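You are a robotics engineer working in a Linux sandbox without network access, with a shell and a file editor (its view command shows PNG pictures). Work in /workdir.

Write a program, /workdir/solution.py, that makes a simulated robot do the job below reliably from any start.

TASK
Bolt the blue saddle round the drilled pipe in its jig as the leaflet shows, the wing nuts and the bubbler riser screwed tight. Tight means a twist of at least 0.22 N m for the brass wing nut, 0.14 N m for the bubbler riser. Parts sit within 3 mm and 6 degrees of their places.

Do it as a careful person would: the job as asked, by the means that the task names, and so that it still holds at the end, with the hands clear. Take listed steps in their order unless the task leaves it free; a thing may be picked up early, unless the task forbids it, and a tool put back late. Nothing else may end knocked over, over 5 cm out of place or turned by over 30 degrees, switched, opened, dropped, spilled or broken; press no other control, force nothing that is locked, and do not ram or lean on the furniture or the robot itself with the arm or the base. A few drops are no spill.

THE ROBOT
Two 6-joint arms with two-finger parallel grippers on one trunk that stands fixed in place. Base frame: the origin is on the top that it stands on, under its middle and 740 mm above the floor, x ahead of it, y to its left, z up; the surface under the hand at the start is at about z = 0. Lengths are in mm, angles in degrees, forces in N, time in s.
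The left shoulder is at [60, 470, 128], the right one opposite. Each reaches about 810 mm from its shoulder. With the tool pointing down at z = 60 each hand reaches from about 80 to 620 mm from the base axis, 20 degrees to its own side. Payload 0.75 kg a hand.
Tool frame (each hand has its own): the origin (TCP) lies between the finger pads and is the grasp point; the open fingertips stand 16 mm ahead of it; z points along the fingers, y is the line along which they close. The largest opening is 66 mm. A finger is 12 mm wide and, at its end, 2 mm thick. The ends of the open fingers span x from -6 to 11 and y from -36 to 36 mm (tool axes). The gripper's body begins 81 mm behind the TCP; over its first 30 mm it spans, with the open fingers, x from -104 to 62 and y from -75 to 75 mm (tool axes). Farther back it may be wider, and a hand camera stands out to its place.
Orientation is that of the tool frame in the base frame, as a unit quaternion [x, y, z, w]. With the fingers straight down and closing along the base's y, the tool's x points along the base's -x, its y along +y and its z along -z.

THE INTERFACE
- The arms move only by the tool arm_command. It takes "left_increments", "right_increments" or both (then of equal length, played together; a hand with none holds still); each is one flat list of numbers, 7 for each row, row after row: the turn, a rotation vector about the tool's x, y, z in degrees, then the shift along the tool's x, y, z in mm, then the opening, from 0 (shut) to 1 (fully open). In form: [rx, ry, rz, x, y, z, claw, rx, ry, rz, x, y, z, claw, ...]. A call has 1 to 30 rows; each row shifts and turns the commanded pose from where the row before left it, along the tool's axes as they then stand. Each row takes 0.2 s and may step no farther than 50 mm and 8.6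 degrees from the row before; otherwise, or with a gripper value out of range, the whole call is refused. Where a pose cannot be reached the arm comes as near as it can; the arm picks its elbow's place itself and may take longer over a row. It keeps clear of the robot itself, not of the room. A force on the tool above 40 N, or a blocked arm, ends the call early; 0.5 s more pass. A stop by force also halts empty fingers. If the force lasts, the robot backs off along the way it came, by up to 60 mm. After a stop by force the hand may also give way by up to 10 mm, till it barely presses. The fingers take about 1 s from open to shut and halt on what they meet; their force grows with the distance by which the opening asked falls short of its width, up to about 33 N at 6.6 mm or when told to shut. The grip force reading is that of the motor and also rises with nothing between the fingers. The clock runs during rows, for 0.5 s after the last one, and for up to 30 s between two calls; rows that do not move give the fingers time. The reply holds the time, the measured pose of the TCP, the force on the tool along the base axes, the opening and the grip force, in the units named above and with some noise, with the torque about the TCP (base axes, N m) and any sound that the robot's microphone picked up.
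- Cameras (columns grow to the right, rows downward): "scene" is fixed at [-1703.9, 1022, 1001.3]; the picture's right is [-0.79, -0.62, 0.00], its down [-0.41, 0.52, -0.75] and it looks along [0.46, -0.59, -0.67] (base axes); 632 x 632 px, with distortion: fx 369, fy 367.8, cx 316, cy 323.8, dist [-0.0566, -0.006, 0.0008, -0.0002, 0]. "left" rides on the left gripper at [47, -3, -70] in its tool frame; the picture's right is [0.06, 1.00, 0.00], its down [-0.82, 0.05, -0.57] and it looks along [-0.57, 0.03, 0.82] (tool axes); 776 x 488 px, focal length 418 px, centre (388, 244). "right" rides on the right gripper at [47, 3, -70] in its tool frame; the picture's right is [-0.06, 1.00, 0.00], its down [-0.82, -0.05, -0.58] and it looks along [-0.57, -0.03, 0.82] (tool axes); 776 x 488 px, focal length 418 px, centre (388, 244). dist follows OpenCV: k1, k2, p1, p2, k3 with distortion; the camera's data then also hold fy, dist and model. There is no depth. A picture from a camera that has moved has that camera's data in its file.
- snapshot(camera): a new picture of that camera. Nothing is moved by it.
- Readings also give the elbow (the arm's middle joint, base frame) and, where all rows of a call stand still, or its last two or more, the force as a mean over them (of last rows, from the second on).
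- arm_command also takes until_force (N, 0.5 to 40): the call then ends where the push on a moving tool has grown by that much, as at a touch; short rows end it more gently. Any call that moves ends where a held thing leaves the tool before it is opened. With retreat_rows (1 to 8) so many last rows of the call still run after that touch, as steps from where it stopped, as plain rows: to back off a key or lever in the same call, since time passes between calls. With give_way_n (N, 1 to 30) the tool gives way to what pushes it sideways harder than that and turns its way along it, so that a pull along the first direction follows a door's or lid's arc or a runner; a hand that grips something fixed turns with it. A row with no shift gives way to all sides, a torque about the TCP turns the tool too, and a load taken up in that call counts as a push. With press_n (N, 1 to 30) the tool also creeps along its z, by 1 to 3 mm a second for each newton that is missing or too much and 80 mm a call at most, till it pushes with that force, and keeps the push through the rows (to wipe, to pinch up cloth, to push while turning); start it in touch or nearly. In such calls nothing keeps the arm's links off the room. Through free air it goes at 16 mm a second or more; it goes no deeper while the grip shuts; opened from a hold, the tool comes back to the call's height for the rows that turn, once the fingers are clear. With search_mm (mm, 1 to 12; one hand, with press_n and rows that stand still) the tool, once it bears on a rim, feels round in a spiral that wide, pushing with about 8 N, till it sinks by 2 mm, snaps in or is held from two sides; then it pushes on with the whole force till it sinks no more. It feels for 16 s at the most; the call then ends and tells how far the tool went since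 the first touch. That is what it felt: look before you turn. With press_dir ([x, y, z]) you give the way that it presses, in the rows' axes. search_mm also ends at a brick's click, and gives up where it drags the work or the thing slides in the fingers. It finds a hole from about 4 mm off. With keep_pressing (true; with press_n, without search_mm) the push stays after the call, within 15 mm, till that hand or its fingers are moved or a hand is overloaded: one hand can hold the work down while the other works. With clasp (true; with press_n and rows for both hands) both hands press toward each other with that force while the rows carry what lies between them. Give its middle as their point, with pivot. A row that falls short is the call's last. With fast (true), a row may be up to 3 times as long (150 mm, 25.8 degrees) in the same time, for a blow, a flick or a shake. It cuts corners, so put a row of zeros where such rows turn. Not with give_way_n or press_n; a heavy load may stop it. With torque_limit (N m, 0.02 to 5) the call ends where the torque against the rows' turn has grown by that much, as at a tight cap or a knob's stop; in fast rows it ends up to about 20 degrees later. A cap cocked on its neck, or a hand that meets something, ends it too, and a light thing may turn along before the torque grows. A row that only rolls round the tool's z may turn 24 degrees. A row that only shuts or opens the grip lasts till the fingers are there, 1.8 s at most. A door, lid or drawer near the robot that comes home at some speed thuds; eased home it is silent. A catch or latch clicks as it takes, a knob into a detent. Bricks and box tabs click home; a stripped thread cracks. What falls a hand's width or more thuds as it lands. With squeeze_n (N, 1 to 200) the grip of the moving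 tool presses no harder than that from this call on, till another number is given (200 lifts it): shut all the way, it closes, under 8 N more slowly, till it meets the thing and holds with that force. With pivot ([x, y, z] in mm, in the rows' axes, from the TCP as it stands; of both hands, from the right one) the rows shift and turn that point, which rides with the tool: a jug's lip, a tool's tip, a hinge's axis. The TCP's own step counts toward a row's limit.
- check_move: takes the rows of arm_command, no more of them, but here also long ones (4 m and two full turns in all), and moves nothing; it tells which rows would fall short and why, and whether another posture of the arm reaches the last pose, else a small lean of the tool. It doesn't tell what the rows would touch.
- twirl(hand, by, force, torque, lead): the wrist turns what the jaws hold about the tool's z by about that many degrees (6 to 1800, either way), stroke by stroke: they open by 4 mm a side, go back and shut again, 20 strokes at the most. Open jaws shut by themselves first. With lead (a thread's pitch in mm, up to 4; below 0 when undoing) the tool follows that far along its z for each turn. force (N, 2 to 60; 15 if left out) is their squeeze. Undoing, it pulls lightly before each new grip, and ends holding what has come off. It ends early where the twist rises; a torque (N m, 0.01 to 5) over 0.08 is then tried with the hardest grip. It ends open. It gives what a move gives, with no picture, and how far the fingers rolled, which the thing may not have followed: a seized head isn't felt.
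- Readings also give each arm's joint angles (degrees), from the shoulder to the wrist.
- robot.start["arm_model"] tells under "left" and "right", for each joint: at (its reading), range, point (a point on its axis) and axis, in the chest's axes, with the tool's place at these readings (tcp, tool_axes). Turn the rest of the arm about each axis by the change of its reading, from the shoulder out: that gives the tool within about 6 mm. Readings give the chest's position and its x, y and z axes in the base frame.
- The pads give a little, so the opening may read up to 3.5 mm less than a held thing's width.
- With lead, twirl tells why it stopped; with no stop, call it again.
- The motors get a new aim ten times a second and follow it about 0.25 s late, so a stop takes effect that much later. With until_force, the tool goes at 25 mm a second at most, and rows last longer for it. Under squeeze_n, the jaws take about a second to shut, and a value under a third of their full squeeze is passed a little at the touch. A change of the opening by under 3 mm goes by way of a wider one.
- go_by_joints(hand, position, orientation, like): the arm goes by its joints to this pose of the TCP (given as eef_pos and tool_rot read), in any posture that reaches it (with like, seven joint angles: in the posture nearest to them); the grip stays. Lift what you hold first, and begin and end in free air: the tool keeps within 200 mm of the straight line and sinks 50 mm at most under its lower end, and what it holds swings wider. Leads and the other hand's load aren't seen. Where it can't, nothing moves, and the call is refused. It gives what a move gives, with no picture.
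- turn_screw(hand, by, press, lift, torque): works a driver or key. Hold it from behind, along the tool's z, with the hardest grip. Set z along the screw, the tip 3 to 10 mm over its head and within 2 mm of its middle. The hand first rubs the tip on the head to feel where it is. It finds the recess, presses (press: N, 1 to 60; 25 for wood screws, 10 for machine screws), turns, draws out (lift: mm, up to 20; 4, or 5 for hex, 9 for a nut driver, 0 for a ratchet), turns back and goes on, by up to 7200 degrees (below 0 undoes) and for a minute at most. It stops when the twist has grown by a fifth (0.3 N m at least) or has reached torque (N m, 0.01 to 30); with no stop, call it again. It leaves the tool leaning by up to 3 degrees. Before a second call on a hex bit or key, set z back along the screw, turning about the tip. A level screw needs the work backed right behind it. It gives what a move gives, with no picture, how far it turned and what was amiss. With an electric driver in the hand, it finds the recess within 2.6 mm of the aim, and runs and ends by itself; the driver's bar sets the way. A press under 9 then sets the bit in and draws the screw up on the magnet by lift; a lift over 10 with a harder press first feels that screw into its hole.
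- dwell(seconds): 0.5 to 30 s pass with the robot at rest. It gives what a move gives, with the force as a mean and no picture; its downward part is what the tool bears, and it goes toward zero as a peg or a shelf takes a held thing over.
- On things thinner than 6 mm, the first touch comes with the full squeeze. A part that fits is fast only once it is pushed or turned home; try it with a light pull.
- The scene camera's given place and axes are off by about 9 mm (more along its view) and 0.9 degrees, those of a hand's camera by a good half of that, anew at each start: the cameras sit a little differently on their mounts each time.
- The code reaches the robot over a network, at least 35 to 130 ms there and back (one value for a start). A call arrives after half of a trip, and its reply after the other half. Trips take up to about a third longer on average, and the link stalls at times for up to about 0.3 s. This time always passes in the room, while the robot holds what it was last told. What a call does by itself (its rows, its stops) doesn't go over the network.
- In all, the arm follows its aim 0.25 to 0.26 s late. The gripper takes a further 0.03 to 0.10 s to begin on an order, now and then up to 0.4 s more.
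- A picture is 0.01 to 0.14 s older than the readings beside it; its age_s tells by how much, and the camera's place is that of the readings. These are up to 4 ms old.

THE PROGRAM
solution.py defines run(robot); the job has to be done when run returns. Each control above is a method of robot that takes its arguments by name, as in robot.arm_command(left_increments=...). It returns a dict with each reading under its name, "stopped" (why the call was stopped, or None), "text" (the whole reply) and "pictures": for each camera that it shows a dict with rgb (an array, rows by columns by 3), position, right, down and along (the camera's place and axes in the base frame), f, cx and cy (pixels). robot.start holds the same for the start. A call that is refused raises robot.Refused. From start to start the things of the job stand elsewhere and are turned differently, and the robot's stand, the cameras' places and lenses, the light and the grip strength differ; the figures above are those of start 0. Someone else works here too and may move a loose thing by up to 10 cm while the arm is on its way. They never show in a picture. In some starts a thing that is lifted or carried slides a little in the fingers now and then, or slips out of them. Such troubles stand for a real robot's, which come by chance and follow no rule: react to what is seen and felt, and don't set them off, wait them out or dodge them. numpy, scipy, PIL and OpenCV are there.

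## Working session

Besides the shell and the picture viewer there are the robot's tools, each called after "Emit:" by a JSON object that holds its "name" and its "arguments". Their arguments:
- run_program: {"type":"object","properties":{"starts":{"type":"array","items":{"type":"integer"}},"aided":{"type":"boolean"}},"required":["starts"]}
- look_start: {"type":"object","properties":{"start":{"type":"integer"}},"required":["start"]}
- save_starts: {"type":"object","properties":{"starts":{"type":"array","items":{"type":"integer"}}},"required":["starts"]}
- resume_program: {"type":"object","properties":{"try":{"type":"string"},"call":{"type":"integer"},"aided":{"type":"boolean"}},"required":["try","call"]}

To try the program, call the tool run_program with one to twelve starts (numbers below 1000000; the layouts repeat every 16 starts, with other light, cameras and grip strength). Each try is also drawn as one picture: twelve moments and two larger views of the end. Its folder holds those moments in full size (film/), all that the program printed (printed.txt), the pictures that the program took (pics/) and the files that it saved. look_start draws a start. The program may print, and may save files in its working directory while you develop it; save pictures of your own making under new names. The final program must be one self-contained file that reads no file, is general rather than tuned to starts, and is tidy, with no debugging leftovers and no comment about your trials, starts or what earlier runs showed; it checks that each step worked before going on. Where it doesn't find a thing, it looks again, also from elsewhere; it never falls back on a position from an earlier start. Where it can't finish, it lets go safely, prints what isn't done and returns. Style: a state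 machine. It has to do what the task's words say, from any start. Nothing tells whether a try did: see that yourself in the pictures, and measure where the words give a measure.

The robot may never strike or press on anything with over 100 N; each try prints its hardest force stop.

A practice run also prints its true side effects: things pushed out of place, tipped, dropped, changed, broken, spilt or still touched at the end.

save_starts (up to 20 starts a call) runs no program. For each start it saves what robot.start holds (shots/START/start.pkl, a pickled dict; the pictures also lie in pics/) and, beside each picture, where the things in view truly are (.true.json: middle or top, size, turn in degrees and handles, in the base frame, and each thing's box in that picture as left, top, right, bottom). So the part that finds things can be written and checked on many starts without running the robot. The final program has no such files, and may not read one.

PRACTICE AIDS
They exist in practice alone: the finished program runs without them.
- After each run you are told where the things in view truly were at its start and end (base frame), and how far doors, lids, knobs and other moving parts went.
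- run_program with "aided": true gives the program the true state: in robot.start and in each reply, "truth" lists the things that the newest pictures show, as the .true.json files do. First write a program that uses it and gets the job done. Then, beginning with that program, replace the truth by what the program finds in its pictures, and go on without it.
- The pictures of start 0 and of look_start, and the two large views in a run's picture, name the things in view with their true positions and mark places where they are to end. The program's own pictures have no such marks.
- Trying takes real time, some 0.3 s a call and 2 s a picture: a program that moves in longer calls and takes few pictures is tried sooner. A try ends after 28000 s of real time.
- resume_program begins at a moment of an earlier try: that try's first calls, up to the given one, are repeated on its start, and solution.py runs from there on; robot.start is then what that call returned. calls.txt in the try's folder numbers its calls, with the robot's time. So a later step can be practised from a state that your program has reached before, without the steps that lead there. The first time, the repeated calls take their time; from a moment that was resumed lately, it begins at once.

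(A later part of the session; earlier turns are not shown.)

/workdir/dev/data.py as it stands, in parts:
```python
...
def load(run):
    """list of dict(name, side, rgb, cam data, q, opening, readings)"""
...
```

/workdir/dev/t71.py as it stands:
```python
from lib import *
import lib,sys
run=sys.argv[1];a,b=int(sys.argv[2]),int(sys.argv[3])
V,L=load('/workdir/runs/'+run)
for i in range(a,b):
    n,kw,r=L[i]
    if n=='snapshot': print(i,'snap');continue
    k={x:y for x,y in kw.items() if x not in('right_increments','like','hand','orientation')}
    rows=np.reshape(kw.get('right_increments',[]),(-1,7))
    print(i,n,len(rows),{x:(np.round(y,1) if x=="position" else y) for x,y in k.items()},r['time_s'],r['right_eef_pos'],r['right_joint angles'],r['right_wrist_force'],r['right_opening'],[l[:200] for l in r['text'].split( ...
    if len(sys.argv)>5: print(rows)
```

View /workdir/v/a.png

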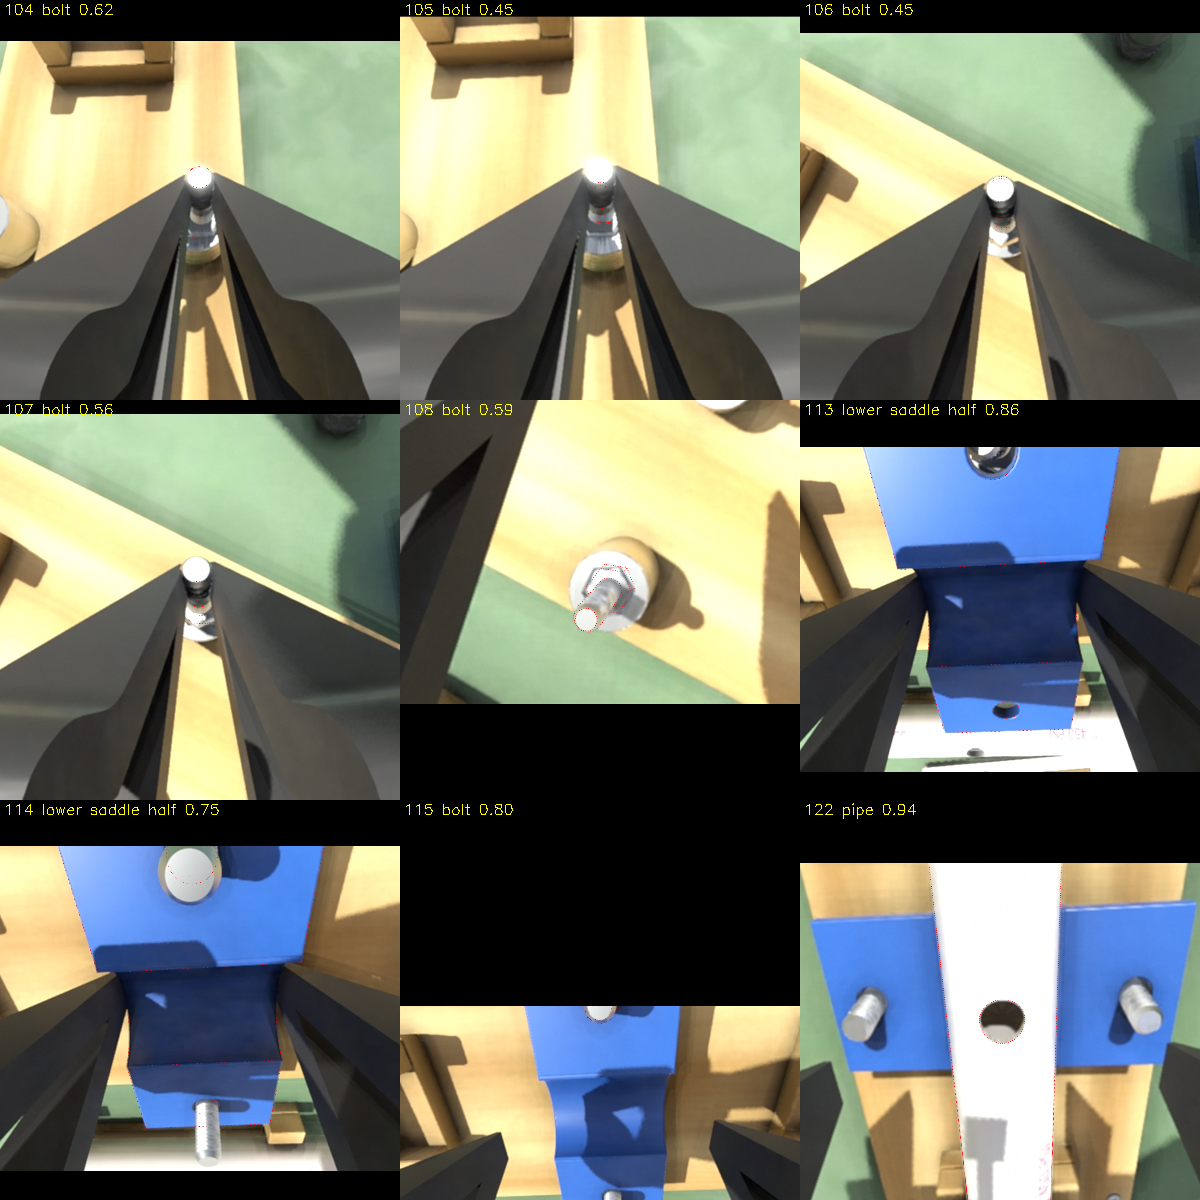

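```bash
cd /workdir/dev; cat t96.py; python3 - <<'EOF'
import glob,re,collections,numpy as np
D=collections.defaultdict(list)
for f in sorted(glob.glob('/workdir/runs/02[5-9]*/out.txt')+glob.glob('/workdir/runs/03*/out.txt')):
    L=open(f).read().split('\n')
    for i,l in enumerate(L[:-1]):
        if l.startswith(('>> check','>> tighten')) and 'seated' in L[i+1] and not L[i-1].startswith('>> review'):
            m=re.match(r'  seated (\D+) ([\d.]+)',L[i+1]);D[l.split()[1]+' '+m[1]].append(float(m[2]))
for k,v in D.items(): print(k,len(v),np.percentile(v,[0,5,10,25,50,90]).round(2),sorted(v)[:6])
EOF
nproc
```

```text
from lib import *
import lib,time
Arm.allows=lambda *a:True
for run,call,ids,kind in (('026_start16',516,[98,99,100],NUTS),('026_start53',382,[100,101,102],GROMMETS)):
    J=job_at(run,call);H=J.hand;H.tried=[];P=shots(run,J,ids)
    H.things=[t for t in H.things if not (t.kind is kind and t.seat is None)]
    for t in H.things:
        if t.kind: t.kind=getattr(lib,[k for k,v in vars(lib).items() if isinstance(v,Kind) and v.name==t.kind.name][0])
    F=search(P,kind,H.things,square(H.jig.pose[:2,3],30),1,True,.3);H.things+=F
    J.overview=shots(run,J,range(13));J.last_seen={};J.step=next(s for s in J.steps if not s.part)
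    H.pick=lambda t,g:print('pick',g.point,g.depth,g.angles)
    t0=time.time();print(J.fetch().__name__,time.time()-t0)
# washer held deep: rest and seat
for run,call,g,dz in (('028_start36',388,(5.5,255,24),2.3),('028_start32',300,(5.5,255,24),1.5),('028_start69',465,(3.5,240,24),4)):
    J=job_at(run,call);H=J.hand;step=next(s for s in J.steps if not s.part);J.overview=shots(run,J,range(13))
    grip=Grip(WASHERS.handles[0],*g);hold=grip.hold@pose(z=dz);sp=Space([t for t in H.things if t.kind is not WASHERS or t.seat is not None])
    print(run,H.choose_place(step,grip,hold,sp,6)[1:])
    pl,c=choose_rest(H.arm,sp,WASHERS,free_spot(J.overview,H.things),grip,hold);print('  rest',six(pl),c)
check bolt 44 [0.46 0.51 0.55 0.64 0.68 0.76] [0.46, 0.46, 0.51, 0.54, 0.54, 0.56]
check lower saddle half 20 [0.6  0.8  0.82 0.84 0.86 0.9 ] [0.6, 0.81, 0.82, 0.83, 0.83, 0.84]
check pipe 20 [0.87 0.92 0.93 0.94 0.95 0.96] [0.87, 0.92, 0.93, 0.93, 0.93, 0.94]
check grommet 24 [0.04 0.06 0.17 0.72 0.78 0.83] [0.04, 0.05, 0.12, 0.28, 0.36, 0.71]
check saddle outlet 17 [0.55 0.59 0.65 0.69 0.75 0.79] [0.55, 0.6, 0.68, 0.69, 0.69, 0.72]
check washer 32 [0.05 0.47 0.54 0.76 0.84 0.91] [0.05, 0.47, 0.47, 0.53, 0.6, 0.62]
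check wing nut 28 [0.07 0.21 0.41 0.46 0.54 0.78] [0.07, 0.1, 0.4, 0.42, 0.44, 0.45]
tighten wing nut 67 [0.14 0.3  0.37 0.64 0.7  0.77] [0.14, 0.25, 0.27, 0.3, 0.3, 0.32]
check bubbler riser 11 [0.61 0.62 0.62 0.64 0.68 0.73] [0.61, 0.62, 0.63, 0.66, 0.67, 0.68]
tighten bubbler riser 18 [0.62 0.62 0.65 0.67 0.7  0.74] [0.62, 0.62, 0.66, 0.67, 0.67, 0.67]
2
```

```bash
cd /workdir; sed -n '/== choose saddle outlet/,/== choose wing nut/p' runs/030_start39/out.txt | grep -v "seated bolt\|>> c\|>> re\|  load\|settled" | cut -c1-200 | head -110
```

```text
== choose saddle outlet @ call 319 shot 85
>> true_pipe saddle outlet 482.3
  ink 0.061 0.002 68
  roll -0.6674880267958301 -0.059271268578299896 0.95 [([249.0, -240.0, 48.0], -90.0, 2, [31.0, 65.0])]
== choose saddle outlet @ call 322 shot 86
>> fetch saddle outlet 487.3
  grip saddle outlet 1.6 (array([ 0.,  0., 37.]), array([2.5, 0. , 8. ]), (np.int64(315), np.int64(12), np.int64(0), np.int64(0)))
  pick 16 True 0.77 0.78 [-0.86  0.13  0.39 -0.12  0.08 -0.15]
  pick 2 True 0.76 0.76 [-0.03  0.15  0.13 -0.07  0.02 -0.07]
  shut 27.7 33.1 [-1.32  0.56 -0.02 -0.11  0.55 -0.13]
>> fit saddle outlet 500.3
  slid? 0.21 0.78 [-14.79  -0.03  -6.95   0.19 -28.23  -0.07]
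  gate 16.9 (0, 0) 0 jig 0.8280180957522129 [-0.17  0.13 18.64  0.17 -0.05  0.31]
      at [-0.55 -0.24 14.15 -0.35  0.39  0.17] [-0.7, -1.7, -0.2]
  gate 7 (0, 0) [-1.2  -0.45] jig 0.8380168107992623 [-0.83  0.05  9.16  0.02  0.15  0.16]
      at [-2.36 -0.78  7.62 -0.43  0.86  0.07] [-0.8, -0.5, 8.6]
      at [-2.59 -0.85  7.34 -1.    1.3   0.1 ] [-0.4, 0.4, 18.5]
  gate 7 (0, 0) [-1.2  -0.45] jig 0.8302844270280342 [-0.82 -0.53  8.73 -0.18  0.15 -0.01]
      at [-2.28 -0.73  7.5  -0.8   0.8   0.08] [-2.0, -1.0, 10.7]
      at [-2.38 -0.8   7.08 -1.23  1.18  0.08] [-1.1, -0.6, 18.5]
  gate 7 (0.8, 0) [-1.2  -0.45] jig 0.8265603585658938 [ 0.08 -0.47  8.51 -0.05  0.16 -0.1 ]
      at [-2.18 -0.46  7.56 -0.55  1.13 -0.07] [-2.4, -1.1, 9.6]
      at [-2.62 -0.55  7.04 -0.88  1.55 -0.1 ] [-1.7, -1.3, 18.5]
  gate 7 (-0.8, 0) [-1.2  -0.45] jig 0.8482342270079043 [-1.91 -0.43  9.01 -0.35  0.2  -0.08]
      at [-2.28 -0.77  7.2  -0.77  0.65 -0.05] [-1.3, -1.2, 8.9]
      at [-2.3  -0.85  6.82 -1.37  1.07 -0.12] [-1.2, -1.2, 16.1]
  gate 7 (0, 0.8) [-1.2  -0.45] jig 0.8462307207065726 [-1.22  0.68  8.88  0.15  0.09  0.66]
      at [-2.42 -0.63  7.1  -0.7   0.79  0.61] [0.2, -0.7, 8.7]
      at [-2.43 -0.66  6.68 -0.9   0.99  0.65] [-1.4, -1.1, 16.6]
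  gate 7 (0, -0.8) [-1.2  -0.45] jig 0.8650850195913532 [-1.28 -1.09  8.42 -0.03  0.27 -0.34]
      at [-1.68 -1.23  7.37 -0.4   0.62 -0.29] [-1.3, 0.1, 7.9]
      at [-2.02 -1.59  6.98 -0.97  1.06 -0.26] [-0.2, 0.6, 15.9]
  gate 7 (1.4, 0) [-1.2  -0.45] jig 0.8724135875402661 [ 0.31 -0.15  8.73 -0.22  0.35 -0.13]
      at [-0.68 -0.32  7.86 -0.47  0.68 -0.06] [-2.2, -2.8, 9.8]
      at [-2.1  -0.97  6.72 -1.12  1.59 -0.09] [-0.7, -1.4, 20.1]
  gate 7 (-1.4, 0) [-1.2  -0.45] jig 0.8603017842494262 [-1.89  0.01  9.31  0.05  0.1   0.74]
      at [-2.34 -0.82  7.3  -0.48  0.55  0.84] [-0.8, -0.2, 7.5]
      at [-2.3  -0.9   7.01 -0.95  1.02  0.83] [0.7, 1.0, 17.4]
TROUBLE the saddle outlet does not go in
>> set_down saddle outlet 592.7
  rest [ 376.03 -516.84    7.96    4.18   -9.9   134.92] 8.423142797159878
== choose saddle outlet @ call 417 shot 100
  seated grommet 0.0 0.0 [ 0.  0. -0. -0.  0. -0.] [  -1.01   -0.44   56.33   10.9    -1.39 -164.17] []
  seated grommet 0.82 0.82 [ 1.17 -0.35 -1.01  0.37 -4.61  0.18] [   0.16   -0.81   55.33   17.56   -1.84 -163.47] [([248.0, -241.0, 67.0], -149.0, 13, [53.0, 80.0])]
== choose saddle outlet @ call 424 shot 103
>> true_pipe saddle outlet 613.8
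  ink 0.06 0.003 68
  roll -3.413607226988205 -0.059271268578299896 0.95 [([250.0, -241.0, 48.0], -90.0, 5, [30.0, 66.0])]
== choose saddle outlet @ call 427 shot 104
>> fetch saddle outlet 619.3
>> find saddle outlet 619.3
  hint saddle outlet [ 374.84 -520.44    0.31   -0.52    0.02  134.05] 0 0.75 0.68
  found saddle outlet [(array([ 374.76, -520.53,    0.72,   -0.52,    0.01,  134.01]), 0, np.float64(0.75))]
>> fetch saddle outlet 650.5
  grip saddle outlet 0.0 (array([ 0.,  0., 37.]), array([2.5, 0. , 8. ]), (np.int64(180), np.int64(0), np.int64(0), np.int64(0)))
  pick 16 True 0.01 0.02 [-0.89  1.57  0.26 -0.18 -0.71 -7.68]
TROUBLE the saddle outlet is not where it was
== choose saddle outlet @ call 450 shot 111
>> fetch saddle outlet 660.5
>> find saddle outlet 660.5
  hint saddle outlet [ 384.86 -430.62    0.01   -0.33   -0.07  136.61] 0 0.76 0.88
  found saddle outlet [(array([ 384.58, -430.8 ,   -0.29,   -0.53,    0.02,  136.58]), 0, np.float64(0.8))]
>> fetch saddle outlet 688.5
  grip saddle outlet 0.0 (array([ 0.,  0., 37.]), array([2.5, 0. , 8. ]), (np.int64(180), np.int64(0), np.int64(0), np.int64(0)))
  pick 16 True 0.72 0.72 [-0.38  0.01  0.4   0.    0.06 -0.14]
  pick 2 True 0.65 0.63 [ 0.19 -0.17  0.07 -0.08 -0.1   0.14]
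  shut 27.9 33.0 [-0.33 -0.44 -0.63  0.43  0.05  0.22]
>> fit saddle outlet 705.7
  gate 16.9 (0, 0) 0 jig 0.7735010043990677 [-0.04  0.28 19.09 -0.25 -0.05  0.49]
      at [-1.17 -1.63 12.87 -1.3   1.    0.48] [-0.4, -0.6, 0.2]
  gate 7 (0, 0) [-1.2  -0.88] jig 0.7772424374086482 [-1.05 -1.    8.46 -0.14 -0.09  0.38]
      at [-1.52 -0.78  7.16 -0.3   0.24  0.38] [-2.3, -2.8, 8.0]
      at [-1.67 -0.55  6.8  -0.7   0.65  0.39] [-4.7, -2.4, 15.2]
  gate 7 (0, 0) [-1.2  -0.88] jig 0.7710815346100323 [-1.   -0.73  8.39 -0.06 -0.04  0.43]
      at [-1.2  -0.36  7.35 -0.13  0.2   0.36] [-2.1, -1.7, 7.2]
      at [-1.48  0.19  6.37 -0.47  0.53  0.28] [-4.4, -3.3, 14.8]
  gate 7 (0.8, 0) [-1.2  -0.88] jig 0.7777355517831552 [ 0.32 -0.8   9.17  0.06 -0.11  0.19]
      at [-1.09 -0.59  6.06 -0.27  0.54  0.28] [-1.6, -2.3, -1.4]
      at [-0.86 -1.92  0.64 -1.17  0.92  0.41] [-0.6, -1.0, 0.7]
  seated saddle outlet 0.76 0.76 [-0.42 -1.2  -0.28 -0.11  0.32 -0.02] [ -0.44  -1.19  49.02  -0.33   0.17 -89.69] [([250.0, -241.0, 72.0], 90.0, 0, [49.0, 94.0])]
== choose washer @ call 526 shot 127
>> fetch washer 762.7
  grip washer 1.8 (array([0. , 0. , 0.9]), array([ 2.5,  0. , 12.5]), (np.int64(105), np.int64(0), np.int64(0), np.int64(0)))
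  pick 16 True 0.86 0.91 [-0.11 -0.36  0.35  0.02 -0.1   2.25]
  pick 2 True 0.89 0.92 [-0.04 -0.05  0.16 -0.14 -0.23  2.97]
  shut 18.8 33.2 [ 0.06 -0.86 -0.75 -0.25  0.33 -0.07]
>> fit washer 775.4
TESTDROP washer 13 15 [ 277.29 -232.66  122.43]
  seated washer 0.05 0.1 [ 1.04 -0.37  1.56  0.14 -1.72 -0.01] [ 40.9   -0.94  55.96   1.22  -1.39 -75.09] [([370.0, -224.0, 1.0], -50.0, 180, [0.0, 2.0])]
  seated washer 0.24 0.46 [ 3.79 -3.06  9.9  43.44 90.23 54.49] [ 43.61  -3.68  64.3  -17.88  93.21  -1.81] [([370.0, -224.0, 1.0], -50.0, 180, [0.0, 2.0]), ([306.0, 15.0, 17.0], -55.0, 0, [16.0, 18.0
TROUBLE the washer is not in its place
== choose washer @ call 551 shot 133
  seated saddle outlet 0.75 0.75 [ 0.06  0.05  0.41 -0.07 -0.03  0.03] [ -0.39  -1.15  49.44  -0.36   0.1  -89.66] [([250.0, -241.0, 72.0], 90.0, 0, [49.0, 94.0])]
== choose washer @ call 552 shot 134
>> fetch washer 799.9
>> find washer 799.9
  hint washer [ 355.1  -215.42   -0.96   -0.03    0.07   -1.6 ] 0 0.85 0.76
  found washer [(array([ 355.27, -215.38,   -1.36,   -0.04,    0.01,    1.1 ]), 0, np.float64(0.82))]
>> fetch washer 832.1
  grip washer 9.1 (array([0. , 0. , 0.9]), array([ 2.5,  0. , 16.7]), (np.int64(330), np.int64(0), np.int64(0), np.int64(0)))
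  pick 16 True 0.91 0.97 [-0.42  0.25  0.37 -0.35 -0.42  0.99]
  pick 2 True 0.9 0.92 [ 0.12  0.12 -0.   -0.33 -0.3   0.9 ]
  shut 18.4 33.4 [ 0.34  0.54 -0.82 -0.14 -0.03  0.2 ]
>> fit washer 849.3
  gate 11.8 (0, 0) [ 0. -0.] jig 0.8263896364179892 [ 0.17  0.15 14.37 -0.11 -0.03  0.02]
      at [ 0.75  0.22  9.66 -0.67  0.16  0.13] [0.0, -0.3, 0.9]
      at [-0.12 -0.69  5.44 -1.19  0.73 -0.15] [-1.7, -0.8, 0.8]
      at [ 0.37 -0.74  3.77 -1.33  0.81 -0.05] [-1.1, -1.4, 0.2]
  seated washer 0.82 0.82 [ 0.44  0.18 -0.44 -0.75  0.83  0.03] [40.15  0.32 53.96 -0.22  1.15 59.88] [([290.0, -240.0, 55.0], -7.0, 179, [54.0, 56.0])]
  seated saddle outlet 0.74 0.74 [-0.54  0.08 -0.12  0.02  0.41 -0.1 ] [ -0.92  -1.06  49.31  -0.66   0.45 -89.75] [([250.0, -241.0, 72.0], 90.0, 1, [49.0, 94.0])]
```

```bash
cd /workdir; cat src/a_geom.py src/b_mesh.py; cd dev; python3 t71.py 030_start35 337 340 1 | cut -c1-400; cat ed.py
```

```text
import heapq
import re
import time
from contextlib import suppress
from functools import cache, cached_property

import cv2
import numpy as np
from scipy.spatial import ConvexHull
from scipy.spatial.transform import Rotation


# ---------------------------------------------------------------- geometry (mm, degrees)

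def turn(vector):
    return cv2.Rodrigues(np.radians(np.asarray(vector, float)))[0]


def turn_of(matrix):
    return Rotation.from_matrix(matrix[:3, :3]).as_rotvec(degrees=True)


def pose(x=0.0, y=0.0, z=0.0, rx=0.0, ry=0.0, rz=0.0):
    """A shift with a turn given as a rotation vector."""
    out = np.eye(4)
    out[:3, :3] = turn([rx, ry, rz])
    out[:3, 3] = x, y, z
    return out


def frame(position, axes):
    out = np.eye(4)
    out[:3, :3] = axes[:3, :3]
    out[:3, 3] = position
    return out


def inv(t):
    return frame(-t[:3, :3].T @ t[:3, 3], t[:3, :3].T)


def apply(t, points):
    return np.asarray(points, float) @ t[:3, :3].T + t[:3, 3]


def six(t):
    return np.r_[t[:3, 3], turn_of(t)]


def nudged(t, step):
    """t shifted and turned about its own origin, along the axes of its parent."""
    return frame(t[:3, 3] + step[:3], turn(step[3:6]) @ t[:3, :3])


def gap(a, b):
    """The step with which nudged() takes b to a."""
    return np.r_[a[:3, 3] - b[:3, 3], turn_of(a[:3, :3] @ b[:3, :3].T)]


def yaw_of(t):
    return np.degrees(np.arctan2(t[1, 0] - t[0, 1], t[0, 0] + t[1, 1]))


def lean_of(t):
    return np.degrees(np.arccos(np.clip(t[2, 2], -1, 1)))


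def wrap(angle, period=360.0):
    return (angle + period / 2) % period - period / 2


def norm(v):
    return np.linalg.norm(v, axis=-1)


def unit(v):
    return v / np.maximum(norm(v), 1e-9)[..., None]


def swing_to(a, b):
    """The least turn, as a rotation vector, that takes direction a to direction b."""
    axis = np.cross(a, b)
    return np.degrees(np.arctan2(norm(axis), np.dot(a, b))) * (unit(axis) if norm(axis) > 1e-9 else np.array([1.0, 0, 0]))


def grid(*axes):
    return np.stack(np.meshgrid(*axes, indexing="ij"), -1).reshape(-1, len(axes))


def about(span, step):
    """Evenly spaced numbers from -span to span."""
    return step * np.arange(-int(span / step), int(span / step) + 1)


def precision(*sigmas):
    return np.diag(1 / np.concatenate([np.atleast_1d(s) for s in sigmas]).astype(float) ** 2)


def slopes(function, x, step=1e-3):
    """A function's value and its Jacobian."""
    value = function(x)
    return value, np.stack([(function(x + d) - value) / step for d in step * np.eye(len(x))], -1)


def angle_between(a, b):
    return np.degrees(np.arccos(np.clip((unit(a) * unit(b)).sum(-1), -1, 1)))


def steps_to(start, end, step):
    """Evenly spaced numbers after start, up to end."""
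    return np.linspace(start, end, 2 + int(abs(end - start) / step))[1:]


def cheapest(options, *costs):
    """The option with the least sum of costs, and that sum. Later costs are worked out only where they can matter."""
    heap = [(0.0, i, 0) for i in range(len(options))]
    while heap:
        total, i, stage = heapq.heappop(heap)
        if stage == len(costs):
            return options[i], total
        total += costs[stage](options[i])
        if np.isfinite(total):
            heapq.heappush(heap, (total, i, stage + 1))
    return None, np.inf
# ---------------------------------------------------------------- shapes

class Solid:
    """A skin over rings of points. The rings run anticlockwise about the way in which they advance."""

    def __init__(self, rings, trust=1.0, lines=None):
        rings = np.asarray(rings, float)
        self.rings = np.concatenate([0 * rings[:1] + rings[0].mean(0), rings, 0 * rings[:1] + rings[-1].mean(0)])
        self.trust = trust
        self.lines = lines or {}

    def moved(self, t):
        return Solid(apply(t, self.rings[1:-1]), self.trust, self.lines)

    @cached_property
    def bounds(self):
        return np.float32([self.rings.min((0, 1)), self.rings.max((0, 1))])[..., None]

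    @cached_property
    def planes(self):
        """Outward normals and offsets of its hull."""
        return np.unique(ConvexHull(self.rings.reshape(-1, 3)).equations.round(3), axis=0)


def circle(radius, z, n=36):
    a = np.arange(n) * 2 * np.pi / n
    return np.c_[radius * np.cos(a), radius * np.sin(a), np.full(n, float(z))]


def hexagon(flats, z, n=36):
    """Corners on the x axis."""
    a = np.arange(n) * 360 / n
    return circle(flats / 2 / np.cos(np.radians(wrap(a + 30, 60))), z, n)


def lathe(profile, n=36, **how):
    return Solid([circle(r, z, n) for r, z in profile], **how)


def block(x0, x1, y0, y1, z0, z1, **how):
    (x0, x1), (y0, y1) = sorted((x0, x1)), sorted((y0, y1))
    return Solid([[(x0, y0, z), (x1, y0, z), (x1, y1, z), (x0, y1, z)] for z in (z0, z1)], **how)


class Mesh:
    """Triangles that hide things, and edges that may show in a picture."""

    def __init__(self, solids):
        points, quads, ends, sides, trust, drawn = [], [], [], [], [], []
        first_point = first_quad = 0
        for solid in solids:
            m, n = solid.rings.shape[:2]
            at = first_point + np.arange(m * n).reshape(m, n)
            on = np.roll(at, -1, 1)
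            quad = first_quad + np.arange((m - 1) * n).reshape(m - 1, n)
            points.append(solid.rings.reshape(-1, 3))
            quads.append(np.stack([at[:-1], on[:-1], on[1:], at[1:]], -1).reshape(-1, 4))
            ends += [np.stack([at[1:-1], on[1:-1]], -1), np.stack([at[1:-2], at[2:-1]], -1)]
            sides += [np.stack([quad[:-1], quad[1:]], -1), np.stack([quad, np.roll(quad, 1, 1)], -1)[1:-1]]
            trust += [np.repeat([solid.lines.get(i, solid.trust) for i in range(m - 2)], n),
                      np.full((m - 3) * n, solid.trust)]
            drawn += [np.repeat([i in solid.lines for i in range(m - 2)], n), np.zeros((m - 3) * n, bool)]
            first_point += m * n
            first_quad += (m - 1) * n
        self.points, self.quads = np.concatenate(points), np.concatenate(quads)
        corner = self.points[self.quads]
        self.normals = unit(np.cross(corner[:, 2] - corner[:, 0], corner[:, 3] - corner[:, 1]))
        self.middles = corner.mean(1)
        ends, sides = (np.concatenate([a.reshape(-1, 2) for a in group]) for group in (ends, sides))
        trust, drawn = np.concatenate(trust), np.concatenate(drawn)
        fold = (self.normals[sides[:, 0]] * self.normals[sides[:, 1]]).sum(1)
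        keep = (trust > 0) & (drawn | (fold < 0.9999))
        self.ends, self.sides, self.trust = ends[keep], sides[keep], trust[keep]
        self.crease = (drawn | (fold < 0.87))[keep]

    def facing(self, eye):
        return ((eye - self.middles) * self.normals).sum(1) > 0

    @cached_property
    def cloud(self):
        """Points spread evenly over the surface."""
        spacing = np.clip(np.ptp(self.points, axis=0).max() / 50, 2, 12)
        points = []
        for a, b, c, d in self.points[self.quads]:
            u, v = grid(*(np.linspace(0, 1, 2 + int(max(norm(e), norm(f)) / spacing))
                          for e, f in ((b - a, c - d), (d - a, c - b)))).T[..., None]
            points.append((a + (b - a) * u) * (1 - v) + (d + (c - d) * u) * v)
        points = np.concatenate(points)
        return points[np.unique(np.rint(points / spacing), axis=0, return_index=True)[1]]

    @cached_property
    def hull(self):
        """Outward normals and offsets."""
        return ConvexHull(self.points).equations

    @cached_property
    def box(self):
        return block(*np.c_[self.points.min(0), self.points.max(0)].ravel())


def strap(half_width, sections, **how):
    """A band as wide as x runs; each section gives y and z of its upper face, then of its lower face."""
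    return Solid([[(-half_width, y0, z0), (half_width, y0, z0), (half_width, y1, z1), (-half_width, y1, z1)]
                  for y0, z0, y1, z1 in sections], **how)


def spot(radius, n=24, trust=1.0):
    """A round mark on a face, such as the mouth of a hole."""
    return lathe([(radius, 0), (radius, 0.02)], n, trust=0, lines={1: trust})
337 snap
338 arm_command 21 {'fast': True} 533.2 [308.8, -509.9, 76.6] [3.3, -31.5, 0.0, 159.4, -46.9, 21.8, -144.9] [-0.1, -0.3, 1.4] 66.0 ["right hand out of reach, approached as far as the arm can: row 21 (row 21: the arm would meet the robot's body; short by 19.0 mm and 0.0 degrees)", "right joints allow a turn about the tool's z of: [320.0, -30.0]"]
339 arm_command 5 {} 534.7 [309.0, -512.6, 126.5] [3.2, -39.6, 0.0, 152.8, -31.0, 33.4, -162.8] [0.8, 0.0, -2.1] 66.0 ["right joints allow a turn about the tool's z of: [340.0, -10.0]"]
def sub(f,a,b):
    s=open(f).read();assert s.count(a)==1,(f,a,s.count(a));open(f,'w').write(s.replace(a,b))
def between(f,a,b,new):
    s=open(f).read();i=s.index(a);k=s.index(b,i) if b else len(s);open(f,'w').write(s[:i]+new+s[k:])
A,B,C,E,F,G,H,I,J,K,Z=['/workdir/src/'+n+'.py' for n in 'a_geom b_mesh c_view e_arm f_models g_calib h_kinds i_find j_room k_hand z_job'.split()]
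```

```bash
cd /workdir/dev; python3 - <<'EOF'
from lib import *
ok=[];bad=[]
for run in sorted(glob.glob('/workdir/runs/0[1-3]*')):
    try: L=pickle.load(open(run+'/log.pkl','rb'))
    except Exception: continue
    for n,kw,r in L:
        if 'right_joint angles' in r and n in('arm_command','go_by_joints'):
            q=r['right_joint angles'];row=[q[1],q[3],q[4],q[5],*r['right_eef_pos']]
            if "robot's body" in r['text']: bad.append((run[14:],row))
            else: ok.append(row)
ok=np.array(ok);print(len(ok),np.percentile(ok[:,1],[50,90,99,99.9,100]))
print(np.unique(ok[ok[:,1]>140].round(-1),axis=0)[::3])
for b in bad: print(b)
EOF
```

```text
15545 [103.6  128.2  149.2  157.94 162.8 ]
[[ -60.  140.   -0.   70.  200. -370.  180.]
 [ -50.  140.  -20.   70.  140. -300.  190.]
 [ -40.  140.   -0.   70.  170. -580.  120.]
 [ -40.  140.   -0.   70.  210. -540.  120.]
 [ -40.  140.   -0.   80.  140. -570.  120.]
 [ -40.  140.   -0.   80.  170. -440.  110.]
 [ -40.  150.  -60.   30.  220. -250.  150.]
 [ -40.  150.  -30.   30.  310. -510.  130.]
 [ -40.  150.   -0.   70.  220. -450.  100.]
 [ -40.  160.  -70.   30.  230. -250.  140.]
 [ -30.  140.  -10.   80.  180. -450.  110.]
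 [ -30.  140.   -0.   70.  170. -330.  100.]
 [ -30.  140.    0.   70.  180. -620.  120.]
 [ -30.  140.   -0.   70.  200. -560.  120.]
 [ -30.  140.   -0.   70.  230. -460.  110.]
 [ -30.  140.    0.   80.   80. -620.  110.]
 [ -30.  140.    0.   80.   80. -610.  120.]
 [ -30.  140.    0.   80.   90. -610.  110.]
 [ -30.  140.    0.   80.  100. -610.  110.]
 [ -30.  140.    0.   80.  130. -590.  110.]
 [ -30.  140.    0.   80.  150. -580.  110.]
 [ -30.  140.   10.   70.   90. -300.  100.]
 [ -30.  150.  -10.   70.   90. -600.   70.]
 [ -30.  150.   -0.   50.  220. -450.   50.]
 [ -30.  150.   -0.   60.  130. -320.   70.]
 [ -30.  150.    0.   60.  160. -340.   50.]
 [ -30.  150.   -0.   60.  170. -360.   80.]
 [ -30.  150.    0.   60.  190. -360.   70.]
 [ -30.  150.   -0.   60.  210. -450.   80.]
 [ -30.  150.   -0.   60.  230. -460.   80.]
 [ -30.  150.    0.   70.  190. -380.  100.]
 [ -30.  160.   10.   30.   90. -250.   70.]
 [ -30.  160.   70.   20.  310. -520.   60.]
 [ -20.  140.  -10.   70.  180. -340.  100.]
 [ -20.  140.    0.   50.  110. -260.   50.]
 [ -20.  140.    0.   60.  100. -270.   70.]
 [ -20.  140.   -0.   60.  120. -260.   60.]
 [ -20.  140.    0.   70.   80. -620.   80.]
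 [ -20.  140.   -0.   80.  190. -490.   70.]
 [ -20.  140.   10.   80.  210. -480.  100.]
 [ -20.  150.  -60.   20.  240. -200.  110.]
 [ -20.  150.  -10.   50.  160. -350.   20.]
 [ -20.  150.  -10.   60.  180. -350.   50.]
 [ -20.  150.    0.   20.   90. -220.   50.]
 [ -20.  150.   -0.   50.  130. -320.   30.]
 [ -20.  150.    0.   50.  190. -360.   20.]
 [ -20.  150.   -0.   60.  130. -320.   40.]
 [ -20.  150.    0.   60.  190. -360.   50.]
 [ -20.  150.    0.   60.  210. -430.   50.]
 [ -20.  150.   -0.   70.  210. -440.   70.]
 [ -20.  150.   10.   30.  210. -250.   70.]
 [ -20.  150.   10.   60.   80. -310.   50.]
 [ -20.  160.   10.   10.   90. -230.   20.]
 [ -20.  160.   10.   20.   90. -230.   30.]
 [ -20.  160.   30.   10.  320. -510.   20.]
 [ -10.  140.  -40.   20.  250. -180.   70.]
 [ -10.  140.  -30.   20.  260. -190.   80.]
 [ -10.  140.   -0.   40.   80. -230.   20.]
 [ -10.  140.   -0.   40.  260. -610.   20.]
 [ -10.  140.   -0.   50.  100. -230.   20.]
 [ -10.  140.    0.   50.  110. -260.   50.]
 [ -10.  140.   -0.   50.  270. -360.   30.]
 [ -10.  140.    0.   50.  280. -520.   50.]
 [ -10.  140.   -0.   50.  290. -510.   20.]
 [ -10.  140.   -0.   70.  190. -490.   50.]
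 [ -10.  140.   10.   10.  370. -530.   40.]
 [ -10.  140.   10.   40.  310. -370.   20.]
 [ -10.  140.   20.   20.  250. -210.   80.]
 [ -10.  140.   30.   20.  140. -150.   70.]
 [ -10.  140.   40.   20.  140. -150.   50.]
 [ -10.  140.   40.   50.  240. -260.   80.]
 [ -10.  150. -100.   10.  250. -190.   70.]
 [ -10.  150.  -90.   10.  250. -190.   80.]
 [ -10.  150.  -10.   50.  160. -350.   20.]
 [ -10.  150.   -0.   60.  110. -320.   20.]
 [ -10.  150.   10.   20.  360. -530.   50.]
 [ -10.  150.   10.   70.  210. -480.   50.]
 [ -10.  160.  120.   20.  340. -520.   20.]
 [ -10.  160.  130.   20.  340. -510.   20.]
 [  -0.  140.   30.   20.  150. -150.   40.]
 [  -0.  150.   70.   70.  340. -500.   90.]]
('026_start20', [-12.3, 145.3, 12.0, 68.1, 209.4, -485.6, 45.9])
('026_start20', [-12.0, 144.9, 12.0, 68.7, 208.9, -485.4, 47.1])
('026_start20', [-12.0, 145.0, 11.9, 68.5, 208.9, -485.1, 46.5])
('026_start20', [-12.0, 145.0, 11.8, 68.5, 208.7, -485.4, 46.3])
('026_start20', [-12.1, 145.0, 12.1, 68.6, 209.5, -484.1, 46.5])
('026_start20', [-12.2, 144.8, 11.8, 68.9, 209.1, -485.9, 47.8])
('026_start20', [-12.3, 144.9, 12.0, 69.0, 208.6, -485.2, 48.0])
('026_start20', [-12.2, 144.6, 11.9, 69.3, 209.2, -484.7, 48.8])
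('026_start20', [-12.8, 144.7, 11.9, 69.8, 207.9, -485.3, 50.8])
('026_start20', [-12.5, 144.7, 11.9, 69.6, 208.1, -485.2, 49.9])
('030_start35', [-31.5, 159.4, -46.9, 21.8, 308.8, -509.9, 76.6])
('030_start38', [-25.6, 162.4, -96.0, 30.6, 230.5, -255.4, 87.5])
('030_start38', [-29.0, 161.2, -89.2, 30.4, 230.6, -254.9, 100.8])
('030_start38', [-28.5, 161.3, -90.2, 30.1, 230.5, -253.9, 99.1])
('030_start38', [-28.8, 161.2, -89.6, 30.4, 230.0, -253.9, 100.0])
('030_start38', [-28.7, 161.1, -89.2, 30.4, 229.7, -253.3, 100.4])
('030_start38', [-28.5, 161.4, -90.6, 30.6, 230.4, -254.0, 99.8])
('030_start38', [-29.1, 161.3, -89.8, 30.3, 230.9, -254.6, 101.4])
('030_start38', [-28.9, 161.4, -90.3, 29.8, 229.1, -253.2, 99.8])
('030_start38', [-28.9, 161.0, -88.4, 30.7, 229.4, -253.6, 101.1])
('030_start38', [-28.4, 161.3, -90.0, 31.0, 231.5, -255.2, 99.5])
('030_start38', [-28.7, 161.0, -88.7, 30.7, 229.6, -253.2, 101.0])
```

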